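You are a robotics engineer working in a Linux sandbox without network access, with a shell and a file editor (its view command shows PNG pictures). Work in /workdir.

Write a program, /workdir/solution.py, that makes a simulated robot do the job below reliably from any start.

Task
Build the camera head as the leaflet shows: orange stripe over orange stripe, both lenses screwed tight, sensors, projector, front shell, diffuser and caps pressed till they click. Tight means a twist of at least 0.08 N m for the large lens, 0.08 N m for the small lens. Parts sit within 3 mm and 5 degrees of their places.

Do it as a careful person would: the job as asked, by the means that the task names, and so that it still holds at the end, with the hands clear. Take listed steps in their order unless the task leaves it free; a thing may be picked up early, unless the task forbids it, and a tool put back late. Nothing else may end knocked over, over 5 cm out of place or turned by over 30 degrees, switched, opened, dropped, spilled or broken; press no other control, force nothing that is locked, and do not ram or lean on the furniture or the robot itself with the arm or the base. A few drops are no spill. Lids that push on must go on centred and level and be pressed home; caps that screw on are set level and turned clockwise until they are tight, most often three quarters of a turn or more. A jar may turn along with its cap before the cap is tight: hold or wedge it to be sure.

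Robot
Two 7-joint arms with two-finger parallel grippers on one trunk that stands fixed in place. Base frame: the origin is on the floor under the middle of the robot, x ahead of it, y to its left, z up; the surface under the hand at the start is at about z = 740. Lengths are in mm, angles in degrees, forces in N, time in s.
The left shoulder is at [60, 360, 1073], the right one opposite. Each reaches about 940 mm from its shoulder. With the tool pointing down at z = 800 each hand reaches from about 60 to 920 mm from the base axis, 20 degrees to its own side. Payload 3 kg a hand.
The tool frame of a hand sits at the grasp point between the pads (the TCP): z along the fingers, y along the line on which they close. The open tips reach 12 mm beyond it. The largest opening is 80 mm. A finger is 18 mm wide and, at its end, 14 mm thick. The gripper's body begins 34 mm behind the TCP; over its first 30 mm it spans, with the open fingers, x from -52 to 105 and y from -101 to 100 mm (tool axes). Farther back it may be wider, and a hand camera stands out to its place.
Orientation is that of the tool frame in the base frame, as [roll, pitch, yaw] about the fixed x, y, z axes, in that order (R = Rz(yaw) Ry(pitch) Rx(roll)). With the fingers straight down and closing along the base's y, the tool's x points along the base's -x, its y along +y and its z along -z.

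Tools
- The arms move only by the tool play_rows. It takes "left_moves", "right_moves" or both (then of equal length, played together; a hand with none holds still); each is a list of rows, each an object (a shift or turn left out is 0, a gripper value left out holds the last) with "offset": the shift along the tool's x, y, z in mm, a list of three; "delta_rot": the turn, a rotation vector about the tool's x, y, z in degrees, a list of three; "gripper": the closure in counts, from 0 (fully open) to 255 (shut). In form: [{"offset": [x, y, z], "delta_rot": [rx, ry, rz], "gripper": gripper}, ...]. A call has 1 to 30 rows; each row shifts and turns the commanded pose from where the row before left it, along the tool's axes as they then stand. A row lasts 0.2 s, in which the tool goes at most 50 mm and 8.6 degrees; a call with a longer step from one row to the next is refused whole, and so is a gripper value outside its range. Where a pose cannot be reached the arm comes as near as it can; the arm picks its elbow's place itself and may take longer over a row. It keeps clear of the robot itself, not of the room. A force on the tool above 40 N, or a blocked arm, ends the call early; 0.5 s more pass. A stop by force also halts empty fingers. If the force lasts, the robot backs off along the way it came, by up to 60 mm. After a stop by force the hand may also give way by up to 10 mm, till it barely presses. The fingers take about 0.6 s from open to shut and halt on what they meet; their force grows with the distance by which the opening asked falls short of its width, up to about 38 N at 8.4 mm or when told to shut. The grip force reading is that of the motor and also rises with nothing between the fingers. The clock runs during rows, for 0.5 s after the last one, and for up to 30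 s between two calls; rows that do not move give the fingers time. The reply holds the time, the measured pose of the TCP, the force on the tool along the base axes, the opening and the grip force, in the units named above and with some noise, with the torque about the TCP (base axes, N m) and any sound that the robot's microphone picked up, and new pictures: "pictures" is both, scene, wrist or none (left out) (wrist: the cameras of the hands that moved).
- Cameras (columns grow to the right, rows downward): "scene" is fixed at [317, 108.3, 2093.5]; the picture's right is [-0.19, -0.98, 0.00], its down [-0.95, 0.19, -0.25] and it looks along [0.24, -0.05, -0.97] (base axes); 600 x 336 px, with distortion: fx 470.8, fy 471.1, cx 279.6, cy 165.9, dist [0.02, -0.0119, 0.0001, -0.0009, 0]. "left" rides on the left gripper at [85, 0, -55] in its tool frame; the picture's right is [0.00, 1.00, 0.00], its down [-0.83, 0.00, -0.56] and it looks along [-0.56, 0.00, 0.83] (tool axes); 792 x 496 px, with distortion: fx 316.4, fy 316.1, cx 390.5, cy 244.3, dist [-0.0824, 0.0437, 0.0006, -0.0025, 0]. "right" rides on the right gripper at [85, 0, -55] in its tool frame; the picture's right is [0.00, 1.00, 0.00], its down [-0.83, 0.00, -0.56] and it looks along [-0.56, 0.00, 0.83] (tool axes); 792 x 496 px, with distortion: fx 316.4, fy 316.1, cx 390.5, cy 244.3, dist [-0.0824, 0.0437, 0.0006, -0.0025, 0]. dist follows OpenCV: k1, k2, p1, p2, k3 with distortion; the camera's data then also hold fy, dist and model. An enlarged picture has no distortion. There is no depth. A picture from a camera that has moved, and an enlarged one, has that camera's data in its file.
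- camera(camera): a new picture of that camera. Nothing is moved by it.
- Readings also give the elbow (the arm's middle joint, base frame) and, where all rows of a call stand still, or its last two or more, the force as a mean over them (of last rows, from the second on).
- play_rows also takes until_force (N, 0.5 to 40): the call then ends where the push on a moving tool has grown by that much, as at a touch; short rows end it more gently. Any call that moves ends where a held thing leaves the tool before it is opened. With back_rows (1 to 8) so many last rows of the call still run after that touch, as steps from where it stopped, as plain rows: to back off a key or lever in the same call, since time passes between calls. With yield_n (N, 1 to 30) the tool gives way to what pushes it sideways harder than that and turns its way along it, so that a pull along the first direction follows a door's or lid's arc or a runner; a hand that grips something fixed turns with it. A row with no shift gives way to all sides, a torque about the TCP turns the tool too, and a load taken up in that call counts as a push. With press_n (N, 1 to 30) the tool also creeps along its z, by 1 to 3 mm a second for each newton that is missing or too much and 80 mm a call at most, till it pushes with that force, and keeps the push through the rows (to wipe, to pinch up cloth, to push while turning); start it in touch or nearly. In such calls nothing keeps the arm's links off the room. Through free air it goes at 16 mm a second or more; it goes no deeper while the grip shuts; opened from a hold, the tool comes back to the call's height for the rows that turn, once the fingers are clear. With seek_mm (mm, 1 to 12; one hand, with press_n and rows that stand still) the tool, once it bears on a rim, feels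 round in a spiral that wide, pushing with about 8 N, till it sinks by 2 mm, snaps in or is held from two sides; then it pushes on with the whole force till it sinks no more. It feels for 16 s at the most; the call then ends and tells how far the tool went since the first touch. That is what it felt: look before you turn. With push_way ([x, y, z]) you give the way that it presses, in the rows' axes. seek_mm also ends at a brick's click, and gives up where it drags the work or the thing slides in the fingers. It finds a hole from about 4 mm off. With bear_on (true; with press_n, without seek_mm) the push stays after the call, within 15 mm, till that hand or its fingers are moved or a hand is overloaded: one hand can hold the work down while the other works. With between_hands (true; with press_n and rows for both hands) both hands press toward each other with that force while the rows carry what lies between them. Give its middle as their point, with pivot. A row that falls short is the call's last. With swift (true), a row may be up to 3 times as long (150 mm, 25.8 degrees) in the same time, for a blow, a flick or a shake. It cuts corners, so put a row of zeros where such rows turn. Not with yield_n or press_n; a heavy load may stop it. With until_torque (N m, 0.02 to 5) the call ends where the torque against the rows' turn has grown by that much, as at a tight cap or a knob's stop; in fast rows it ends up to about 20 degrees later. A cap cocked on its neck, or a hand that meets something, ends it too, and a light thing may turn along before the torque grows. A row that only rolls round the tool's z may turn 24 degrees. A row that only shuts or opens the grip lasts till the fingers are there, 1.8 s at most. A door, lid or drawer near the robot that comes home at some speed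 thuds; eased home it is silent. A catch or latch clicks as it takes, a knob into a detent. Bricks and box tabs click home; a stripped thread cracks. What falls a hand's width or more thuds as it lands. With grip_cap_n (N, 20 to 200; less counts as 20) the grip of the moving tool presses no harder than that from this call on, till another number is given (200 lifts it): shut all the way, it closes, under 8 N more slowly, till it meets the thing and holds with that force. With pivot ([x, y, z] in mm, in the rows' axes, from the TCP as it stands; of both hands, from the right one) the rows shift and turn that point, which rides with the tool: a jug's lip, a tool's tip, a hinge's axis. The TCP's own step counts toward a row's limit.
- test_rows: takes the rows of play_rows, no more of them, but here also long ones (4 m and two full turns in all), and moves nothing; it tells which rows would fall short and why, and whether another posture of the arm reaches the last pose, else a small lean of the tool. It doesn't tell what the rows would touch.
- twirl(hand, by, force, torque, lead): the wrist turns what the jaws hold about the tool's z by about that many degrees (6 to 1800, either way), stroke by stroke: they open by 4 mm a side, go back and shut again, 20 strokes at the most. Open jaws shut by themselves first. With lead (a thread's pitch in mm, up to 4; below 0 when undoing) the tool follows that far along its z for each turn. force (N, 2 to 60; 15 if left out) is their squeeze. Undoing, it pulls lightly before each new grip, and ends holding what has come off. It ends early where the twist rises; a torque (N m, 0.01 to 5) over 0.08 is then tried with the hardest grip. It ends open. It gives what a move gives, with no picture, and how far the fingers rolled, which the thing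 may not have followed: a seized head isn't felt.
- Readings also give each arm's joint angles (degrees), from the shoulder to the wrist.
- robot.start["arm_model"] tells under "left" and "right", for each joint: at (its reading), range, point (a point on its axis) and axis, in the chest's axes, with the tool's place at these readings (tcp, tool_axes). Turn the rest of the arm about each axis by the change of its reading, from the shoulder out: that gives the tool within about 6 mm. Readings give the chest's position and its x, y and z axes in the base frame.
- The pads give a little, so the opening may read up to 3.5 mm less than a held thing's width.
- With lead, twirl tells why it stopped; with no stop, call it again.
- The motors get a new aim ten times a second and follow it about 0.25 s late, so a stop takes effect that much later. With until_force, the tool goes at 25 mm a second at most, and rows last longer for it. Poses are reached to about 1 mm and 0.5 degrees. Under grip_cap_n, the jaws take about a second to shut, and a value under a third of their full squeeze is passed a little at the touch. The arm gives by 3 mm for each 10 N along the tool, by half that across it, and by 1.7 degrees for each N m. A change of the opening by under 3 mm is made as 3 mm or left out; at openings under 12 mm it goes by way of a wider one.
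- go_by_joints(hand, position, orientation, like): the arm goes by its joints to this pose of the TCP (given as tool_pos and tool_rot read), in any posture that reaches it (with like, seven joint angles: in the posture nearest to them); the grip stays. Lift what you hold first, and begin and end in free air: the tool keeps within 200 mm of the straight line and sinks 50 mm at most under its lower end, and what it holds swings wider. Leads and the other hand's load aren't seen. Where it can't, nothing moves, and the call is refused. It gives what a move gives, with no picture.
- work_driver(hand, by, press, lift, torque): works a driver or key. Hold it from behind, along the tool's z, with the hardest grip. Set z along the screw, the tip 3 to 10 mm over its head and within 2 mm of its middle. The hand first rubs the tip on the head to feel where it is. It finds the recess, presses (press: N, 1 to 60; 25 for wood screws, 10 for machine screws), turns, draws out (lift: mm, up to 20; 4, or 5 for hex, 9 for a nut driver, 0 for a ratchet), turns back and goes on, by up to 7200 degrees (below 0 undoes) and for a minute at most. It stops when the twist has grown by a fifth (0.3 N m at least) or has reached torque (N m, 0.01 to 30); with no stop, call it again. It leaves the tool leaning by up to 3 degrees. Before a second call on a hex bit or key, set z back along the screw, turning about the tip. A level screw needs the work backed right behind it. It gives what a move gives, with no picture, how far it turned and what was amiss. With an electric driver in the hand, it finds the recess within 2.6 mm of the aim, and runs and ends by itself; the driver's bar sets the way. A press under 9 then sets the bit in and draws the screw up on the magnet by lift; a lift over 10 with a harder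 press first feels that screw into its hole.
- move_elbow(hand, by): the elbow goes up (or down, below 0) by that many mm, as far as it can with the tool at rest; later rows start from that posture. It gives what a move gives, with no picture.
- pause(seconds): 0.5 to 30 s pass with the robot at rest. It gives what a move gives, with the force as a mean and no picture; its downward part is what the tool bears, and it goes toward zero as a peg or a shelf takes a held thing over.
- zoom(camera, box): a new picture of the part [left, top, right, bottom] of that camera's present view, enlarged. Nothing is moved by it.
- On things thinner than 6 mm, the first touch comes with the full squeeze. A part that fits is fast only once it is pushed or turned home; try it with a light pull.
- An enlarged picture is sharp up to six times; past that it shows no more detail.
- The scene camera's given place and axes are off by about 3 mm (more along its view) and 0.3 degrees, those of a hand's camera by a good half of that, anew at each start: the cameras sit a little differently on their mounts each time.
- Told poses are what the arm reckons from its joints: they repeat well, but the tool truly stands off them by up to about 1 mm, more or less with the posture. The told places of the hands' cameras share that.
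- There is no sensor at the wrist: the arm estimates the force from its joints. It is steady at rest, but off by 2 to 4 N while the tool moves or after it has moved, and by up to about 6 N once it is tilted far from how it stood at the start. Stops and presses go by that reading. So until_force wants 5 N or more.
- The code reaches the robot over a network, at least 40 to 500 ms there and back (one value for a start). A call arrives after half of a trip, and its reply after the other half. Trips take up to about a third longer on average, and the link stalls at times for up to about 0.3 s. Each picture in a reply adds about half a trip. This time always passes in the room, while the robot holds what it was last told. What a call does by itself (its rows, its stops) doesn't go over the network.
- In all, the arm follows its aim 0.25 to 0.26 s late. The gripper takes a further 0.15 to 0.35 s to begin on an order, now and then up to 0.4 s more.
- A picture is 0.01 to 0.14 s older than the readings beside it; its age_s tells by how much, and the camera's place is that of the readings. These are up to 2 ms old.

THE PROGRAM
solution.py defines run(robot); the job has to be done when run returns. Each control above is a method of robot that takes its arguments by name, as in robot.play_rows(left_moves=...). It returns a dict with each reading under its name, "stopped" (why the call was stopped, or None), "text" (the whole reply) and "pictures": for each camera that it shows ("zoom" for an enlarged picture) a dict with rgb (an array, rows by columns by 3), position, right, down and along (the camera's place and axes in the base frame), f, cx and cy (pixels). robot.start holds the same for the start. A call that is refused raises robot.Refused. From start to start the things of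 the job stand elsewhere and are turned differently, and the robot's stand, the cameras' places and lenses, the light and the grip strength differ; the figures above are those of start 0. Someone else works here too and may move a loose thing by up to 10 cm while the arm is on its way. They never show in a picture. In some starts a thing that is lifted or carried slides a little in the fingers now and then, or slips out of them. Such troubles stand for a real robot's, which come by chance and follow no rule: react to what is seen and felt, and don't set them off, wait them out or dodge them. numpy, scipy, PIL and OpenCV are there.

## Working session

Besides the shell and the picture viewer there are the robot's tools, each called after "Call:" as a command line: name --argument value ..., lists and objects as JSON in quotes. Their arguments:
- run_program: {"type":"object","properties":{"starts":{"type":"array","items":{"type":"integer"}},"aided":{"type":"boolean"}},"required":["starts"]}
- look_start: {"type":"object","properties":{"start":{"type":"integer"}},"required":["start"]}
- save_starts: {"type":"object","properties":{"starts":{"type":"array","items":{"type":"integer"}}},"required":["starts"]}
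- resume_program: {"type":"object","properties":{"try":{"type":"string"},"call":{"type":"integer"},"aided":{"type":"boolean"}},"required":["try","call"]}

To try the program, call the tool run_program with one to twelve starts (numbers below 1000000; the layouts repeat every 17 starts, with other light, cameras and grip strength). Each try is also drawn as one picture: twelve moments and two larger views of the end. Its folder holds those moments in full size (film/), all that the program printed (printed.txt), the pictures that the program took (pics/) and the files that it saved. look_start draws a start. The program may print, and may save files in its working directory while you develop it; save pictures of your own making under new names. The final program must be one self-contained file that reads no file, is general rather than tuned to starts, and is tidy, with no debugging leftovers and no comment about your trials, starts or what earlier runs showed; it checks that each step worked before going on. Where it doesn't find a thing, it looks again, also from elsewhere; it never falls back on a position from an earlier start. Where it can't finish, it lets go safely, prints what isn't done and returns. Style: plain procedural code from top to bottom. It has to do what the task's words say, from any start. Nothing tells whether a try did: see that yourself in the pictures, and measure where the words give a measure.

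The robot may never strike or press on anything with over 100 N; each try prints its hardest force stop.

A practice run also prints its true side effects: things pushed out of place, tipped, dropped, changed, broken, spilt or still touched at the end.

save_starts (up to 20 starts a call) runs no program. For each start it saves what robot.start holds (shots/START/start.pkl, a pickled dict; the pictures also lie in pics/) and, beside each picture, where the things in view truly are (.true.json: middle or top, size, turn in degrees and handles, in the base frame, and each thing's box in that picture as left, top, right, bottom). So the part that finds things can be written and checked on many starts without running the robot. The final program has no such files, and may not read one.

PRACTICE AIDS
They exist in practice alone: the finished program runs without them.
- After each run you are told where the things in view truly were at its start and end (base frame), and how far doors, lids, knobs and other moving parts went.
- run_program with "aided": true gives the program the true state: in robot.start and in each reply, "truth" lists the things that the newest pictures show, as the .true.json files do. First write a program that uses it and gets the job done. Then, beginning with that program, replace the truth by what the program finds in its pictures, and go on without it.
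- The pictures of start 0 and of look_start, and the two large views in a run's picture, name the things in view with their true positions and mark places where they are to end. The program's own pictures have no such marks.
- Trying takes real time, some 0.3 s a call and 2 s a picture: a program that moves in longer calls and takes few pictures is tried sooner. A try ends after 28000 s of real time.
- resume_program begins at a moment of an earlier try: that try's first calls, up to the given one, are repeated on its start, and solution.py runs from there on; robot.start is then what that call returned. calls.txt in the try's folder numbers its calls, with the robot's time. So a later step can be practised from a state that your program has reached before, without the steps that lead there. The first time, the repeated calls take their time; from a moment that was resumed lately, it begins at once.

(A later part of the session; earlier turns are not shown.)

Call:
run_program --starts '[206,207,208,209,210,211,212,213,214,215,216,217]'

```text
start 206: the program ran to its end; ended at 891 s after 422 calls; force stops 0; side effects: none; picture: runs/054_start206/film.png
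truly, at the start (base frame, mm): camera back shell middle [696.0, -39.0, 753.0], turned 88.0 degrees; copper heat block middle [874.0, 241.0, 746.0], turned -64.0 degrees; circuit board middle [610.0, 172.0, 747.0], turned 3.0 degrees; end bumper middle [766.0, -13.0, 762.0], turned -37.0 degrees; end bumper middle [564.0, -51.0, 762.0], turned 93.0 degrees; depth sensor middle [743.0, 183.0, 749.0], turned -125.0 degrees; dot projector middle [727.0, 93.0, 749.0], turned -117.0 degrees; colour sensor middle [766.0, 237.0, 749.0], turned 111.0 degrees; camera front shell middle [496.0, -268.0, 758.0], turned -82.0 degrees; large lens middle [610.0, -200.0, 758.0], turned -62.0 degrees; large lens cap middle [740.0, -203.0, 746.0], turned -112.0 degrees; small lens middle [679.0, -288.0, 755.0], turned -51.0 degrees; small lens cap middle [797.0, -271.0, 746.0], turned -110.0 degrees; projector diffuser middle [818.0, -202.0, 747.0], turned -120.0 degrees
truly, at the end (base frame, mm): camera back shell middle [696.0, -40.0, 753.0], turned 84.0 degrees; copper heat block middle [696.0, -40.0, 750.0], turned -96.0 degrees; circuit board middle [696.0, -40.0, 763.0], turned 84.0 degrees; end bumper middle [704.0, 38.0, 765.0], turned 84.0 degrees; end bumper middle [688.0, -118.0, 765.0], turned -96.0 degrees; depth sensor middle [692.0, -78.0, 773.0], turned -96.0 degrees; dot projector middle [696.0, -40.0, 773.0], turned -96.0 degrees; colour sensor middle [700.0, -2.0, 773.0], turned -96.0 degrees; camera front shell middle [696.0, -40.0, 772.0], turned 84.0 degrees; large lens middle [692.0, -78.0, 802.0], turned -52.0 degrees; large lens cap middle [692.0, -78.0, 820.0], turned -103.0 degrees; small lens middle [699.0, -2.0, 799.0], turned -54.0 degrees; small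 lens cap middle [699.0, -2.0, 814.0], turned -71.0 degrees; projector diffuser middle [696.0, -40.0, 794.0], turned -36.0 degrees
The camera head is built.

start 207: the program ran to its end; ended at 916 s after 404 calls; force stops 0; side effects: none; picture: runs/054_start207/film.png
truly, at the start (base frame, mm): camera back shell middle [541.0, -86.0, 753.0], turned -12.0 degrees; copper heat block middle [734.0, -70.0, 746.0], turned 154.0 degrees; circuit board middle [561.0, 58.0, 747.0], turned 130.0 degrees; end bumper middle [505.0, -221.0, 762.0], turned 72.0 degrees; end bumper middle [528.0, 181.0, 762.0], turned 59.0 degrees; depth sensor middle [685.0, -8.0, 749.0], turned -178.0 degrees; dot projector middle [698.0, 161.0, 749.0], turned -119.0 degrees; colour sensor middle [754.0, 239.0, 749.0], turned -20.0 degrees; camera front shell middle [505.0, -356.0, 758.0], turned -63.0 degrees; large lens middle [582.0, -211.0, 758.0], turned -102.0 degrees; large lens cap middle [744.0, -220.0, 746.0], turned -57.0 degrees; small lens middle [683.0, -297.0, 755.0], turned -107.0 degrees; small lens cap middle [812.0, -336.0, 746.0], turned 171.0 degrees; projector diffuser middle [743.0, -277.0, 747.0], turned 78.0 degrees
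truly, at the end (base frame, mm): camera back shell middle [540.0, -93.0, 753.0], turned -21.0 degrees; copper heat block middle [540.0, -93.0, 750.0], turned 159.0 degrees; circuit board middle [540.0, -93.0, 763.0], turned -21.0 degrees; end bumper middle [613.0, -121.0, 765.0], turned -20.0 degrees; end bumper middle [467.0, -66.0, 765.0], turned 159.0 degrees; depth sensor middle [505.0, -80.0, 773.0], turned 159.0 degrees; dot projector middle [540.0, -93.0, 773.0], turned -21.0 degrees; colour sensor middle [576.0, -107.0, 773.0], turned 160.0 degrees; camera front shell middle [540.0, -93.0, 772.0], turned -21.0 degrees; large lens middle [505.0, -80.0, 802.0], turned 29.0 degrees; large lens cap middle [505.0, -80.0, 820.0], turned 117.0 degrees; small lens middle [576.0, -107.0, 799.0], turned -110.0 degrees; small lens cap middle [576.0, -107.0, 814.0], turned -75.0 degrees; projector diffuser middle [540.0, -93.0, 794.0], turned -15.0 degrees
The camera head is built.

start 208: the program ran to its end; ended at 1145 s after 525 calls; force stops 0; side effects: none; picture: runs/054_start208/film.png
truly, at the start (base frame, mm): camera back shell middle [616.0, -166.0, 753.0], turned -98.0 degrees; copper heat block middle [534.0, -159.0, 746.0], turned -109.0 degrees; circuit board middle [504.0, 164.0, 747.0], turned -171.0 degrees; end bumper middle [769.0, -200.0, 762.0], turned -60.0 degrees; end bumper middle [650.0, 290.0, 762.0], turned -120.0 degrees; depth sensor middle [792.0, 58.0, 749.0], turned -83.0 degrees; dot projector middle [848.0, 95.0, 749.0], turned 141.0 degrees; colour sensor middle [838.0, 193.0, 749.0], turned -109.0 degrees; camera front shell middle [567.0, -442.0, 758.0], turned -89.0 degrees; large lens middle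 [705.0, -212.0, 758.0], turned -103.0 degrees; large lens cap middle [767.0, -292.0, 746.0], turned -89.0 degrees; small lens middle [544.0, -305.0, 755.0], turned -108.0 degrees; small lens cap middle [626.0, -314.0, 746.0], turned -64.0 degrees; projector diffuser middle [682.0, -279.0, 747.0], turned -5.0 degrees
truly, at the end (base frame, mm): camera back shell middle [617.0, -168.0, 753.0], turned -114.0 degrees; copper heat block middle [616.0, -167.0, 750.0], turned -114.0 degrees; circuit board middle [617.0, -167.0, 763.0], turned -113.0 degrees; end bumper middle [648.0, -95.0, 765.0], turned 67.0 degrees; end bumper middle [585.0, -240.0, 765.0], turned -114.0 degrees; depth sensor middle [632.0, -132.0, 773.0], turned -113.0 degrees; dot projector middle [617.0, -167.0, 773.0], turned 67.0 degrees; colour sensor middle [602.0, -202.0, 773.0], turned -113.0 degrees; camera front shell middle [617.0, -168.0, 772.0], turned -114.0 degrees; large lens middle [632.0, -133.0, 802.0], turned 25.0 degrees; large lens cap middle [632.0, -133.0, 820.0], turned -37.0 degrees; small lens middle [601.0, -202.0, 799.0], turned -84.0 degrees; small lens cap middle [601.0, -202.0, 814.0], turned -58.0 degrees; projector diffuser middle [617.0, -168.0, 794.0], turned 91.0 degrees
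The camera head is built.

start 209: the program ran to its end; ended at 897 s after 444 calls; force stops 0; side effects: none; picture: runs/054_start209/film.png
truly, at the start (base frame, mm): camera back shell middle [635.0, -113.0, 753.0], turned -102.0 degrees; copper heat block middle [696.0, 13.0, 746.0], turned 97.0 degrees; circuit board middle [377.0, 101.0, 747.0], turned -82.0 degrees; end bumper middle [634.0, 123.0, 762.0], turned 90.0 degrees; end bumper middle [529.0, -110.0, 762.0], turned -41.0 degrees; depth sensor middle [618.0, 57.0, 749.0], turned 62.0 degrees; dot projector middle [620.0, 183.0, 749.0], turned -108.0 degrees; colour sensor middle [754.0, 255.0, 749.0], turned -54.0 degrees; camera front shell middle [509.0, -267.0, 758.0], turned -78.0 degrees; large lens middle [649.0, -246.0, 758.0], turned -99.0 degrees; large lens cap middle [718.0, -254.0, 746.0], turned 70.0 degrees; small lens middle [639.0, -328.0, 752.0], turned -9.0 degrees; small lens cap middle [703.0, -309.0, 746.0], turned -92.0 degrees; projector diffuser middle [681.0, -388.0, 747.0], turned -119.0 degrees
truly, at the end (base frame, mm): camera back shell middle [633.0, -113.0, 753.0], turned -109.0 degrees; copper heat block middle [633.0, -114.0, 750.0], turned 71.0 degrees; end bumper middle [658.0, -39.0, 765.0], turned 71.0 degrees; end bumper middle [607.0, -187.0, 765.0], turned -109.0 degrees; depth sensor middle [646.0, -78.0, 773.0], turned 71.0 degrees; dot projector middle [633.0, -114.0, 773.0], turned -109.0 degrees; colour sensor middle [621.0, -150.0, 773.0], turned -109.0 degrees; camera front shell middle [633.0, -113.0, 772.0], turned -109.0 degrees; large lens middle [645.0, -78.0, 802.0], turned -87.0 degrees; large lens cap middle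 [645.0, -78.0, 820.0], turned 51.0 degrees; small lens middle [620.0, -149.0, 799.0], turned -86.0 degrees; small lens cap middle [620.0, -149.0, 814.0], turned -96.0 degrees; projector diffuser middle [633.0, -113.0, 794.0], turned -19.0 degrees
The camera head is built.

start 210: the program ran to its end; ended at 1268 s after 600 calls; force stops 0; side effects: none; picture: runs/054_start210/film.png
truly, at the start (base frame, mm): camera back shell middle [681.0, -83.0, 753.0], turned -93.0 degrees; copper heat block middle [718.0, 94.0, 746.0], turned 114.0 degrees; circuit board middle [521.0, 11.0, 747.0], turned -29.0 degrees; end bumper middle [600.0, 202.0, 762.0], turned -166.0 degrees; end bumper middle [667.0, 244.0, 762.0], turned 131.0 degrees; depth sensor middle [754.0, -29.0, 749.0], turned -65.0 degrees; dot projector middle [769.0, 198.0, 749.0], turned -51.0 degrees; colour sensor middle [743.0, 249.0, 749.0], turned 6.0 degrees; camera front shell middle [603.0, -297.0, 758.0], turned -119.0 degrees; large lens middle [806.0, -106.0, 758.0], turned -66.0 degrees; large lens cap middle [802.0, -221.0, 746.0], turned 103.0 degrees; small lens middle [740.0, -225.0, 755.0], turned -82.0 degrees; small lens cap middle [769.0, -291.0, 746.0], turned -89.0 degrees; projector diffuser middle [704.0, -317.0, 747.0], turned -78.0 degrees
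truly, at the end (base frame, mm): camera back shell middle [682.0, -87.0, 753.0], turned -103.0 degrees; copper heat block middle [682.0, -87.0, 750.0], turned -103.0 degrees; circuit board middle [682.0, -87.0, 763.0], turned -103.0 degrees; end bumper middle [664.0, -163.0, 765.0], turned -103.0 degrees; end bumper middle [700.0, -10.0, 765.0], turned 77.0 degrees; depth sensor middle [691.0, -50.0, 773.0], turned 77.0 degrees; dot projector middle [682.0, -87.0, 773.0], turned 77.0 degrees; colour sensor middle [673.0, -124.0, 773.0], turned -103.0 degrees; camera front shell middle [682.0, -87.0, 772.0], turned -103.0 degrees; large lens middle [691.0, -50.0, 802.0], turned -18.0 degrees; large lens cap middle [691.0, -50.0, 820.0], turned 103.0 degrees; small lens middle [673.0, -124.0, 799.0], turned -93.0 degrees; small lens cap middle [673.0, -124.0, 814.0], turned -88.0 degrees; projector diffuser middle [682.0, -87.0, 794.0], turned 43.0 degrees
The camera head is built.

start 211: the program ran to its end; ended at 1328 s after 583 calls; force stops 0; side effects: none; picture: runs/054_start211/film.png
truly, at the start (base frame, mm): camera back shell middle [609.0, -130.0, 753.0], turned -66.0 degrees; copper heat block middle [666.0, 56.0, 746.0], turned -99.0 degrees; circuit board middle [453.0, 214.0, 747.0], turned 29.0 degrees; end bumper middle [668.0, 177.0, 762.0], turned 4.0 degrees; end bumper middle [606.0, 325.0, 762.0], turned -108.0 degrees; depth sensor middle [763.0, -57.0, 749.0], turned -11.0 degrees; dot projector middle [860.0, 82.0, 749.0], turned 48.0 degrees; colour sensor middle [821.0, 235.0, 749.0], turned -81.0 degrees; camera front shell middle [575.0, -341.0, 758.0], turned -98.0 degrees; large lens middle [731.0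, -199.0, 758.0], turned -53.0 degrees; large lens cap middle [777.0, -116.0, 746.0], turned -80.0 degrees; small lens middle [678.0, -301.0, 755.0], turned -74.0 degrees; small lens cap middle [749.0, -259.0, 746.0], turned -120.0 degrees; projector diffuser middle [743.0, -406.0, 747.0], turned -17.0 degrees
truly, at the end (base frame, mm): camera back shell middle [609.0, -132.0, 753.0], turned -71.0 degrees; copper heat block middle [609.0, -132.0, 750.0], turned -71.0 degrees; circuit board middle [609.0, -132.0, 763.0], turned -71.0 degrees; end bumper middle [635.0, -206.0, 765.0], turned -71.0 degrees; end bumper middle [584.0, -58.0, 765.0], turned 109.0 degrees; depth sensor middle [597.0, -96.0, 773.0], turned 109.0 degrees; dot projector middle [609.0, -132.0, 773.0], turned 109.0 degrees; colour sensor middle [622.0, -168.0, 773.0], turned -71.0 degrees; camera front shell middle [609.0, -132.0, 772.0], turned -71.0 degrees; large lens middle [597.0, -96.0, 802.0], turned 59.0 degrees; large lens cap middle [597.0, -96.0, 820.0], turned 3.0 degrees; small lens middle [622.0, -168.0, 799.0], turned 20.0 degrees; small lens cap middle [622.0, -168.0, 814.0], turned -116.0 degrees; projector diffuser middle [609.0, -132.0, 794.0], turned 85.0 degrees
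The camera head is built.

start 212: the program ran to its end; ended at 921 s after 408 calls; force stops 0; side effects: none; picture: runs/054_start212/film.png
truly, at the start (base frame, mm): camera back shell middle [596.0, 39.0, 753.0], turned 40.0 degrees; copper heat block middle [382.0, 126.0, 746.0], turned -35.0 degrees; circuit board middle [576.0, 203.0, 747.0], turned 41.0 degrees; end bumper middle [750.0, -97.0, 762.0], turned -63.0 degrees; end bumper middle [608.0, 312.0, 762.0], turned -77.0 degrees; depth sensor middle [750.0, 54.0, 749.0], turned -116.0 degrees; dot projector middle [692.0, 193.0, 749.0], turned -56.0 degrees; colour sensor middle [729.0, 320.0, 749.0], turned -105.0 degrees; camera front shell middle [475.0, -236.0, 758.0], turned -71.0 degrees; large lens middle [587.0, -89.0, 758.0], turned -100.0 degrees; large lens cap middle [694.0, -162.0, 746.0], turned -90.0 degrees; small lens middle [645.0, -169.0, 755.0], turned -99.0 degrees; small lens cap middle [714.0, -215.0, 746.0], turned -158.0 degrees; projector diffuser middle [565.0, -261.0, 747.0], turned -119.0 degrees
truly, at the end (base frame, mm): camera back shell middle [599.0, 39.0, 753.0], turned 28.0 degrees; copper heat block middle [600.0, 39.0, 750.0], turned 28.0 degrees; circuit board middle [599.0, 39.0, 763.0], turned 28.0 degrees; end bumper middle [530.0, 2.0, 765.0], turned -152.0 degrees; end bumper middle [669.0, 75.0, 765.0], turned 28.0 degrees; depth sensor middle [566.0, 21.0, 773.0], turned -152.0 degrees; dot projector middle [599.0, 39.0, 773.0], turned -152.0 degrees; colour sensor middle [633.0, 57.0, 773.0], turned -152.0 degrees; camera front shell middle [599.0, 39.0, 772.0], turned 28.0 degrees; large lens middle [566.0, 21.0, 802.0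], turned -160.0 degrees; large lens cap middle [566.0, 21.0, 820.0], turned -122.0 degrees; small lens middle [633.0, 56.0, 799.0], turned -116.0 degrees; small lens cap middle [633.0, 56.0, 814.0], turned -160.0 degrees; projector diffuser middle [599.0, 39.0, 794.0], turned -166.0 degrees
The camera head is built.

start 213: the program ran to its end; ended at 1499 s after 608 calls; force stops 0; side effects: none; picture: runs/054_start213/film.png
truly, at the start (base frame, mm): camera back shell middle [619.0, -57.0, 753.0], turned 83.0 degrees; copper heat block middle [698.0, 52.0, 746.0], turned -152.0 degrees; circuit board middle [643.0, 417.0, 747.0], turned 12.0 degrees; end bumper middle [757.0, 352.0, 762.0], turned -118.0 degrees; end bumper middle [591.0, 65.0, 762.0], turned -81.0 degrees; depth sensor middle [703.0, 115.0, 749.0], turned 129.0 degrees; dot projector middle [843.0, 236.0, 749.0], turned -44.0 degrees; colour sensor middle [893.0, 366.0, 749.0], turned -62.0 degrees; camera front shell middle [490.0, -180.0, 758.0], turned -108.0 degrees; large lens middle [733.0, -39.0, 758.0], turned -74.0 degrees; large lens cap middle [747.0, -113.0, 746.0], turned 39.0 degrees; small lens middle [649.0, -216.0, 752.0], turned 139.0 degrees; small lens cap middle [819.0, -131.0, 746.0], turned -63.0 degrees; projector diffuser middle [623.0, -263.0, 747.0], turned -127.0 degrees; leaflet middle [981.0, -59.0, 873.0], turned -94.0 degrees
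truly, at the end (base frame, mm): camera back shell middle [623.0, -61.0, 753.0], turned 76.0 degrees; copper heat block middle [623.0, -61.0, 750.0], turned -104.0 degrees; circuit board middle [623.0, -61.0, 763.0], turned 77.0 degrees; end bumper middle [605.0, -137.0, 765.0], turned -104.0 degrees; end bumper middle [641.0, 15.0, 765.0], turned 77.0 degrees; depth sensor middle [614.0, -98.0, 773.0], turned 77.0 degrees; dot projector middle [623.0, -61.0, 773.0], turned -103.0 degrees; colour sensor middle [632.0, -24.0, 773.0], turned 77.0 degrees; camera front shell middle [623.0, -61.0, 772.0], turned 76.0 degrees; large lens middle [614.0, -98.0, 802.0], turned -40.0 degrees; large lens cap middle [614.0, -98.0, 820.0], turned 85.0 degrees; small lens middle [632.0, -24.0, 799.0], turned 64.0 degrees; small lens cap middle [632.0, -24.0, 814.0], turned -172.0 degrees; projector diffuser middle [623.0, -61.0, 794.0], turned -126.0 degrees
The camera head is built.

start 214: the program ran to its end; ended at 1162 s after 463 calls; force stops 0; side effects: none; picture: runs/054_start214/film.png
truly, at the start (base frame, mm): camera back shell middle [662.0, 61.0, 753.0], turned -96.0 degrees; copper heat block middle [659.0, 473.0, 746.0], turned 110.0 degrees; circuit board middle [477.0, 219.0, 747.0], turned -28.0 degrees; end bumper middle [577.0, 142.0, 762.0], turned 32.0 degrees; end bumper middle [426.0, 124.0, 762.0], turned -128.0 degrees; depth sensor middle [738.0, 113.0, 749.0], turned -164.0 degrees; dot projector middle [756.0, 224.0, 749.0], turned 56.0 degrees; colour sensor middle [752.0, 368.0, 749.0], turned -69.0 degrees; camera front shell middle [502.0, -102.0, 758.0], turned -58.0 degrees; large lens middle [598.0, -115.0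, 758.0], turned -83.0 degrees; large lens cap middle [750.0, 15.0, 746.0], turned -53.0 degrees; small lens middle [625.0, -63.0, 752.0], turned 7.0 degrees; small lens cap middle [773.0, -205.0, 746.0], turned -53.0 degrees; projector diffuser middle [596.0, -240.0, 747.0], turned 164.0 degrees
truly, at the end (base frame, mm): camera back shell middle [668.0, 58.0, 753.0], turned -109.0 degrees; copper heat block middle [668.0, 59.0, 750.0], turned 71.0 degrees; circuit board middle [668.0, 58.0, 763.0], turned -108.0 degrees; end bumper middle [693.0, 133.0, 765.0], turned 72.0 degrees; end bumper middle [643.0, -16.0, 765.0], turned -109.0 degrees; depth sensor middle [680.0, 94.0, 773.0], turned 72.0 degrees; dot projector middle [668.0, 58.0, 773.0], turned 71.0 degrees; colour sensor middle [656.0, 22.0, 773.0], turned 71.0 degrees; camera front shell middle [668.0, 58.0, 772.0], turned -109.0 degrees; large lens middle [680.0, 94.0, 802.0], turned -82.0 degrees; large lens cap middle [680.0, 94.0, 820.0], turned 49.0 degrees; small lens middle [655.0, 22.0, 799.0], turned -101.0 degrees; small lens cap middle [655.0, 22.0, 814.0], turned -27.0 degrees; projector diffuser middle [668.0, 58.0, 794.0], turned 174.0 degrees
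The camera head is built.

start 215: the program ran to its end; ended at 1011 s after 500 calls; force stops 0; side effects: none; picture: runs/054_start215/film.png
truly, at the start (base frame, mm): camera back shell middle [662.0, -123.0, 753.0], turned -94.0 degrees; copper heat block middle [482.0, -176.0, 746.0], turned 3.0 degrees; circuit board middle [787.0, -119.0, 747.0], turned 115.0 degrees; end bumper middle [569.0, 140.0, 762.0], turned -152.0 degrees; end bumper middle [482.0, -108.0, 762.0], turned 30.0 degrees; depth sensor middle [734.0, 109.0, 749.0], turned -23.0 degrees; dot projector middle [820.0, 166.0, 749.0], turned -84.0 degrees; colour sensor middle [720.0, 251.0, 749.0], turned -138.0 degrees; camera front shell middle [493.0, -331.0, 758.0], turned -114.0 degrees; large lens middle [730.0, -234.0, 758.0], turned -178.0 degrees; large lens cap middle [806.0, -225.0, 746.0], turned -73.0 degrees; small lens middle [584.0, -266.0, 755.0], turned -91.0 degrees; small lens cap middle [819.0, -315.0, 746.0], turned -121.0 degrees; projector diffuser middle [800.0, -393.0, 747.0], turned -56.0 degrees
truly, at the end (base frame, mm): camera back shell middle [661.0, -126.0, 753.0], turned -118.0 degrees; copper heat block middle [662.0, -126.0, 750.0], turned -118.0 degrees; circuit board middle [662.0, -126.0, 763.0], turned -118.0 degrees; end bumper middle [624.0, -195.0, 765.0], turned -119.0 degrees; end bumper middle [698.0, -57.0, 765.0], turned 62.0 degrees; depth sensor middle [680.0, -92.0, 773.0], turned -118.0 degrees; dot projector middle [662.0, -126.0, 773.0], turned -118.0 degrees; colour sensor middle [644.0, -159.0, 773.0], turned -118.0 degrees; camera front shell middle [661.0, -126.0, 772.0], turned -118.0 degrees; large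 lens middle [680.0, -92.0, 802.0], turned 169.0 degrees; large lens cap middle [680.0, -92.0, 820.0], turned -71.0 degrees; small lens middle [643.0, -159.0, 799.0], turned -116.0 degrees; small lens cap middle [643.0, -159.0, 814.0], turned -120.0 degrees; projector diffuser middle [661.0, -126.0, 794.0], turned 68.0 degrees
The camera head is built.

start 216: the program ran to its end; ended at 1180 s after 627 calls; force stops 0; side effects: none; picture: runs/054_start216/film.png
truly, at the start (base frame, mm): camera back shell middle [665.0, -156.0, 753.0], turned -106.0 degrees; copper heat block middle [553.0, 101.0, 746.0], turned -7.0 degrees; circuit board middle [461.0, 184.0, 747.0], turned 119.0 degrees; end bumper middle [544.0, -94.0, 762.0], turned 8.0 degrees; end bumper middle [470.0, -77.0, 762.0], turned 28.0 degrees; depth sensor middle [742.0, -23.0, 749.0], turned -1.0 degrees; dot projector middle [615.0, 87.0, 749.0], turned 158.0 degrees; colour sensor middle [756.0, 196.0, 749.0], turned -21.0 degrees; camera front shell middle [598.0, -449.0, 758.0], turned -92.0 degrees; large lens middle [546.0, -274.0, 758.0], turned 35.0 degrees; large lens cap middle [666.0, -290.0, 746.0], turned 23.0 degrees; small lens middle [564.0, -339.0, 755.0], turned -79.0 degrees; small lens cap middle [715.0, -379.0, 746.0], turned 114.0 degrees; projector diffuser middle [655.0, -360.0, 747.0], turned -66.0 degrees
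truly, at the end (base frame, mm): camera back shell middle [660.0, -156.0, 753.0], turned -119.0 degrees; copper heat block middle [660.0, -155.0, 750.0], turned -119.0 degrees; circuit board middle [660.0, -156.0, 763.0], turned -119.0 degrees; end bumper middle [622.0, -224.0, 765.0], turned -119.0 degrees; end bumper middle [698.0, -87.0, 765.0], turned 61.0 degrees; depth sensor middle [679.0, -123.0, 773.0], turned -119.0 degrees; dot projector middle [660.0, -156.0, 773.0], turned 61.0 degrees; colour sensor middle [642.0, -189.0, 773.0], turned -119.0 degrees; camera front shell middle [660.0, -156.0, 772.0], turned -119.0 degrees; large lens middle [678.0, -122.0, 802.0], turned 159.0 degrees; large lens cap middle [678.0, -122.0, 820.0], turned 9.0 degrees; small lens middle [641.0, -189.0, 799.0], turned -89.0 degrees; small lens cap middle [641.0, -189.0, 814.0], turned 145.0 degrees; projector diffuser middle [660.0, -156.0, 794.0], turned -80.0 degrees
The camera head is built.

start 217: the program ran to its end; ended at 972 s after 445 calls; force stops 0; side effects: none; picture: runs/054_start217/film.png
truly, at the start (base frame, mm): camera back shell middle [588.0, -137.0, 753.0], turned -123.0 degrees; copper heat block middle [468.0, -113.0, 746.0], turned 167.0 degrees; circuit board middle [659.0, 97.0, 747.0], turned -54.0 degrees; end bumper middle [618.0, 214.0, 762.0], turned 136.0 degrees; end bumper middle [519.0, 161.0, 762.0], turned 44.0 degrees; depth sensor middle [751.0, -52.0, 749.0], turned 88.0 degrees; dot projector middle [688.0, -7.0, 749.0], turned 4.0 degrees; colour sensor middle [833.0, 102.0, 749.0], turned -47.0 degrees; camera front shell middle [488.0, -342.0, 758.0], turned -91.0 degrees; large lens middle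 [716.0, -250.0, 758.0], turned -91.0 degrees; large lens cap middle [684.0, -306.0, 746.0], turned -97.0 degrees; small lens middle [625.0, -360.0, 755.0], turned -79.0 degrees; small lens cap middle [754.0, -360.0, 746.0], turned -104.0 degrees; projector diffuser middle [583.0, -342.0, 747.0], turned -82.0 degrees
truly, at the end (base frame, mm): camera back shell middle [588.0, -137.0, 753.0], turned -129.0 degrees; copper heat block middle [588.0, -137.0, 750.0], turned -130.0 degrees; circuit board middle [588.0, -137.0, 763.0], turned -129.0 degrees; end bumper middle [637.0, -76.0, 765.0], turned 51.0 degrees; end bumper middle [538.0, -198.0, 765.0], turned -129.0 degrees; depth sensor middle [612.0, -108.0, 773.0], turned 51.0 degrees; dot projector middle [588.0, -137.0, 773.0], turned 51.0 degrees; colour sensor middle [564.0, -167.0, 773.0], turned -129.0 degrees; camera front shell middle [588.0, -137.0, 772.0], turned -129.0 degrees; large lens middle [612.0, -108.0, 802.0], turned 23.0 degrees; large lens cap middle [612.0, -108.0, 820.0], turned -91.0 degrees; small lens middle [564.0, -166.0, 799.0], turned -56.0 degrees; small lens cap middle [564.0, -166.0, 814.0], turned -99.0 degrees; projector diffuser middle [588.0, -137.0, 794.0], turned -76.0 degrees
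The camera head is built.
```

```bash
cd /workdir; ls runs/054_start210 | head; head -5 runs/054_start210/calls.txt; cat runs/054_start210/printed.txt | head; awk '{print $4}' runs/054_start210/calls.txt | sort | uniq -c; awk 'NF>4' runs/054_*/calls.txt | head -5 | cut -c1-200; ls runs/054_start210/pics | tail -4; cat runs/054_start210/pics/$(ls runs/054_start210/pics | grep json | tail -1) | head -c 700; ls runs/054_start210/film
```

```text
calls.txt
film
film.png
pics
printed.txt
solution.py
1 2.6 s play_rows
2 5.3 s play_rows
3 6.6 s play_rows
4 6.7 s zoom
5 8.7 s play_rows
The camera head is built.
    439 play_rows
      6 twirl
    155 zoom
645_zoom.json
645_zoom.png
646_zoom.json
646_zoom.png
{"position": [652.8, -206.1, 912.8], "right": [-0.9728, 0.2317, -0.0034], "down": [0.1897, 0.8051, 0.562], "along": [0.133, 0.546, -0.8271], "f": 761.7, "cx": 436.2, "cy": -11.4, "age_s": 0.02}00_0s.png
01_36s.png
02_79s.png
03_135s.png
04_193s.png
05_274s.png
06_383s.png
07_547s.png
08_759s.png
09_901s.png
10_1080s.png
11_1268s.png
```

View /workdir/runs/054_start213/film.png

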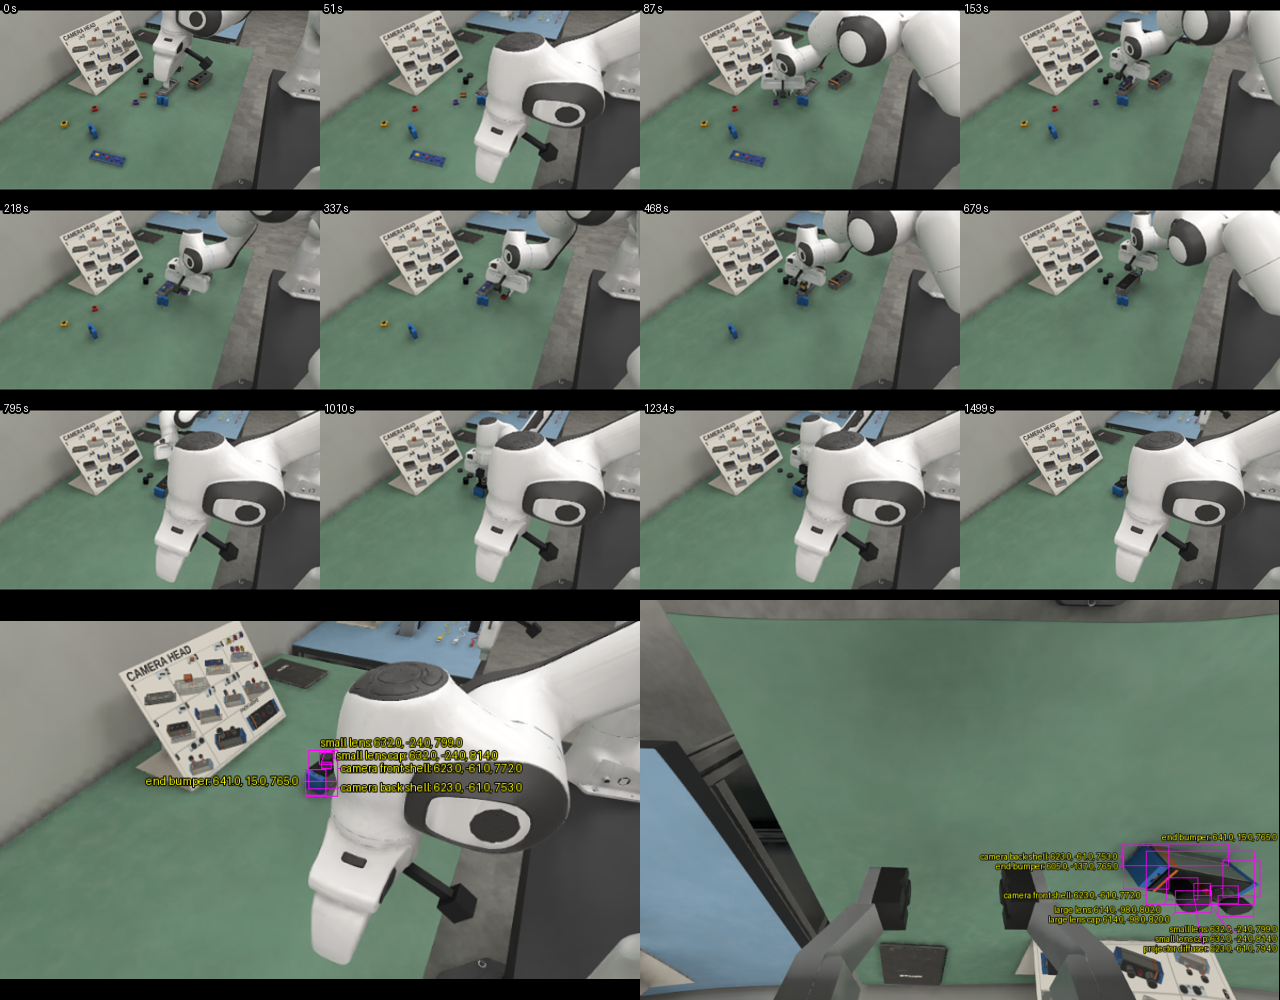

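```bash
cd /workdir && md5sum solution.py final_v1.py && wc -l solution.py && python3 -m py_compile solution.py && echo compiled && grep -nE "open\(|truth|\.save\(|imwrite|pickle|np\.load|start ?[0-9]+|trial|debug" solution.py | head -20; ls runs | tail -14; for d in runs/054_*; do echo "== $d"; cat $d/printed.txt | tail -5; tail -1 $d/calls.txt | cut -c1-120; done
```

```text
870497de36403fba47d01fa6661a7c48  solution.py
870497de36403fba47d01fa6661a7c48  final_v1.py
2054 solution.py
compiled
053_start204
053_start205
054_start206
054_start207
054_start208
054_start209
054_start210
054_start211
054_start212
054_start213
054_start214
054_start215
054_start216
054_start217
== runs/054_start206
The camera head is built.
422 891.1 s play_rows
== runs/054_start207
The camera head is built.
404 916.1 s play_rows
== runs/054_start208
The camera head is built.
525 1144.7 s play_rows
== runs/054_start209
The camera head is built.
444 897.1 s play_rows
== runs/054_start210
The camera head is built.
600 1268.0 s play_rows
== runs/054_start211
The camera head is built.
583 1328.2 s play_rows
== runs/054_start212
The camera head is built.
408 920.5 s play_rows
== runs/054_start213
The camera head is built.
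608 1498.7 s play_rows
== runs/054_start214
The camera head is built.
463 1162.1 s play_rows
== runs/054_start215
The camera head is built.
500 1010.9 s play_rows
== runs/054_start216
The camera head is built.
627 1179.6 s play_rows
== runs/054_start217
The camera head is built.
445 972.2 s play_rows
```

```bash
cd /workdir && sed -n 1,60p solution.py && echo ... && tail -150 solution.py
```

```text
"""Builds the camera head: finds the parts with the hand cameras, then fits them in the leaflet's order.

Poses are 4 x 4 matrices, lengths mm, angles degrees. A part's frame lies under its middle, z up.
"""
import contextlib
import itertools

import cv2
import numpy as np
from scipy.optimize import linear_sum_assignment
from scipy.spatial import KDTree
from scipy.spatial.transform import Rotation

TABLE = 740.0

# ---------------------------------------------------------------- poses

X, Y, Z = np.eye(3)
inv = np.linalg.inv
norm = np.linalg.norm


def frame(p=(0, 0, 0), yaw=0.0, pitch=0.0):
    T = np.eye(4)
    T[:3, :3] = Rotation.from_euler('yz', [pitch, yaw], degrees=True).as_matrix()
    T[:3, 3] = p
    return T


def twist(d):
    """The pose for a shift d[:3] and a rotation vector d[3:]."""
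    T = np.eye(4)
    T[:3, :3] = Rotation.from_rotvec(np.radians(d[3:])).as_matrix()
    T[:3, 3] = d[:3]
    return T


def untwist(T):
    return np.r_[T[:3, 3], np.degrees(Rotation.from_matrix(T[:3, :3]).as_rotvec())]


def apply(T, points):
    return np.asarray(points, float) @ T[:3, :3].T + T[:3, 3]


def unit(v):
    return v / np.maximum(norm(v, axis=-1, keepdims=True), 1e-9)


def wrap(angle, period=360.0):
    return (angle + period / 2) % period - period / 2


def yaw_of(T):
    """The turn about the vertical, read from the y axis, which stays level when a pose is pitched."""
    return np.degrees(np.arctan2(-T[0, 1], T[1, 1]))


def lean_of(T):
    return np.degrees(np.arccos(np.clip(T[2, 2], -1, 1)))
...
    clicks = PARTS[name]['clicks']
    for pushed in (False, True):
        if clicks and S['clicked']:
            return True
        height = height_over_seat(hand, name)
        if height is not None and abs(height) < (1.2 * pushed if clicks else 2.2):
            return True
        if pushed or not clicks and (height or 0) <= 0:
            break
        push_home(hand, name)
    S['at'][name] = raised(seat_of(name), height or 0)
    if height is None:
        S['lost'].add(name)
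    return False


def make_fast(hand, name, seat):
    """Presses or screws the part home and lets go; tells whether it is home."""
    clicks = PARTS[name]['clicks']
    if 'lens' in name:
        if not screw(hand):
            unscrew(hand)
            return False
        release(hand)
        follow_turn(hand, name)
        return True
    if clicks or (measured(hand) @ S['held'][1] - seat)[2, 3] > 3:
        press(hand, HARDEST_PUSH if clicks else 20)
    release(hand)
    return see_home(hand, name)


def put_in(hand, name, G):
    """Brings the held part to its seat and makes it fast; tells whether it is."""
    turn = best_seat(hand, name, G, obstacles())[1]
    seat = measure_seat(hand, name, turn)
    if not holds(hand):
        return False
    S['clicked'] = False
    # A sensor's slot is hidden, and fits its connector one way in two: what meets the rim at first is turned.
    keyed = PARTS[name]['turn'] == 90
    if seat is not None and enter(hand, name, seat, SHIFTS[:3] if keyed and name not in S['turned'] else SHIFTS):
        return make_fast(hand, name, seat)
    if S['held'] and seat is not None:
        go(hand, hover(name, turn), step=12)
    if S['held'] and seat is not None and keyed:
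        S['held'], S['seen'] = (name, S['held'][1] @ frame(yaw=90)), S['seen'] @ frame(yaw=90)
        S['taken at'] = S['taken at'] @ frame(yaw=90)
        S['turned'].add(name)
    else:
        S['failed'].append((hand, seat_of(name, turn) @ G))
    return False


def fell_into_seat(name):
    """Whether the part that was just found again lies in its seat, and is home there after a push at most."""
    off = inv(seat_of(name)) @ S['at'][name]
    turn = max(lean_of(off), abs(wrap(yaw_of(off), PARTS[name]['turn'] or 1)))
    if 'lens' in name or norm(off[:2, 3]) > 2.5 or off[2, 3] > PARTS[name]['entered'] + 1 or turn > 5:
        return False
    poses = [(hand, seat_of(name) @ tool_pose((0, 0, 90), yaw)) for hand in HANDS for yaw in (0, 180)]
    hand, T = min(poses, key=lambda pose: strain(*pose, 0, obstacles(), 5) + 6 * (pose[0] in S['parked']))
    S['clicked'] = False
    return travel(hand, T) and see_home(hand, name)


def build_in(name):
    """Takes one step after another till the part is in its seat; tells whether it is."""
    for _ in range(20):
        if BASE in S['lost'] and not find_again(BASE):
            return False
        if name in S['lost']:
            if not find_again(name):
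                return False
            S['turned'].discard(name)
            if fell_into_seat(name):
                del S['at'][name]
                return True
            continue
        if not seat_in_reach(name):
            if not move_aside(BASE):
                return False
            continue
        step = choose(name)
        if step is None:
            if not make_room(name):
                return False
            continue
        direct, hand, G = step
        if take(hand, name, G):
            if direct and upright(S['taken at']) and put_in(hand, name, G):
                return True
            if holds(hand):
                set_down(hand, turn_up=direct and not upright(S['taken at']))
    return False


def set_up(robot):
    """Parks the hands and finds how their cameras sit; tells whether that worked."""
    S.update({
        'robot': robot,
        'reply': robot.start,  # the newest readings
        'at': {},  # the poses of the back shell and of the loose parts
        'lost': set(),  # parts that have to be looked for again
        'fitted': [BASE],
        'held': None,  # the part between the fingers, and its pose in the tool frame
        'clicked': False,
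        'failed': [],  # hands and poses that did not work for the present part
        'set down': set(),
        'turned': set(),  # sensors that met their connector's rim and were given a quarter turn
        'parked': set(),
        'leaflet': np.zeros((0, 3)),  # points on the leaflet, to keep clear of
        'paper': [],  # its foot, which the search for parts leaves out
    })
    S['aim'] = {hand: measured(hand) for hand in HANDS}
    S['mount'] = {hand: MOUNT for hand in HANDS}
    S['balance'] = {hand: white_balance(hand) for hand in HANDS}
    S['posture'] = {hand: reading(hand, 'joint angles') for hand in HANDS}
    chest, arms = robot.start['chest position'], robot.start['arm_model']
    S['shoulder'] = {hand: np.add(chest, arms[hand]['point'][0]) for hand in HANDS}
    for hand in HANDS:
        park(hand)
    return all(any(calibrate(hand) for _ in range(3)) for hand in HANDS)


def build():
    """Fits the parts in the leaflet's order, and stops at the first that cannot be fitted."""
    for name in list(PARTS)[1:]:
        S['step'], S['failed'] = name, []
        for later in [n for n in S['at'] if n not in (BASE, name)]:
            if will_be_hemmed_in(later):
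                move_aside(later)
        if not build_in(name):
            return
        S['fitted'].append(name)


def run(robot):
    try:
        if set_up(robot) and find(list(PARTS), least=6):
            build()
    except robot.Refused as refusal:
        print('A move was refused:', refusal)
        S['aim'] = {hand: measured(hand) for hand in HANDS}
    for hand in HANDS:
        if hand not in S['parked'] and holds(hand):
            set_down(hand)
        park(hand)
    left = [name for name in PARTS if name not in S['fitted']]
    print('Not fitted: ' + ', '.join(left) if left else 'The camera head is built.')
```

```bash
cd /workdir && ls runs/054_start213 && head -40 runs/054_start213/calls.txt && ls runs/054_start213/pics | wc -l && ls runs/054_start213/pics | head -60 | tr '\n' ' ' && echo && cat runs/054_start213/pics/$(ls runs/054_start213/pics | grep json | sed -n 20p)
```

```text
calls.txt
film
film.png
pics
printed.txt
solution.py
1 2.8 s play_rows
2 6.6 s play_rows
3 8.3 s play_rows
4 8.7 s zoom
5 10.8 s play_rows
6 11.3 s zoom
7 13.2 s play_rows
8 13.6 s zoom
9 15.6 s play_rows
10 16.1 s zoom
11 18.0 s play_rows
12 22.2 s play_rows
13 22.7 s zoom
14 25.1 s play_rows
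15 27.7 s play_rows
16 28.2 s zoom
17 29.9 s play_rows
18 32.5 s play_rows
19 33.0 s zoom
20 35.5 s play_rows
21 38.3 s play_rows
22 42.5 s play_rows
23 43.0 s zoom
24 45.1 s play_rows
25 47.8 s play_rows
26 48.3 s zoom
27 50.7 s play_rows
28 53.2 s play_rows
29 53.7 s zoom
30 55.7 s play_rows
31 62.7 s play_rows
32 63.9 s play_rows
33 64.4 s zoom
34 69.4 s play_rows
35 75.6 s play_rows
36 80.8 s play_rows
37 81.2 s zoom
38 83.9 s play_rows
39 87.3 s play_rows
40 87.9 s zoom
316
000_left.json 000_left.png 000_right.json 000_right.png 000_scene.json 000_scene.png 005_zoom.json 005_zoom.png 007_zoom.json 007_zoom.png 010_zoom.json 010_zoom.png 012_zoom.json 012_zoom.png 016_zoom.json 016_zoom.png 020_zoom.json 020_zoom.png 023_zoom.json 023_zoom.png 029_zoom.json 029_zoom.png 033_zoom.json 033_zoom.png 037_zoom.json 037_zoom.png 043_zoom.json 043_zoom.png 050_zoom.json 050_zoom.png 054_zoom.json 054_zoom.png 057_zoom.json 057_zoom.png 061_zoom.json 061_zoom.png 064_zoom.json 064_zoom.png 065_zoom.json 065_zoom.png 074_zoom.json 074_zoom.png 078_zoom.json 078_zoom.png 082_zoom.json 082_zoom.png 085_zoom.json 085_zoom.png 089_zoom.json 089_zoom.png 091_zoom.json 091_zoom.png 093_zoom.json 093_zoom.png 101_zoom.json 101_zoom.png 103_zoom.json 103_zoom.png 107_zoom.json 107_zoom.png 
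{"position": [535.8, -49.6, 857.1], "right": [0.1082, 0.9941, -0.0009], "down": [0.8233, -0.0891, 0.5605], "along": [0.5571, -0.0614, -0.8281], "f": 1011.7, "cx": 420.6, "cy": -40.7, "age_s": 0.121}
```

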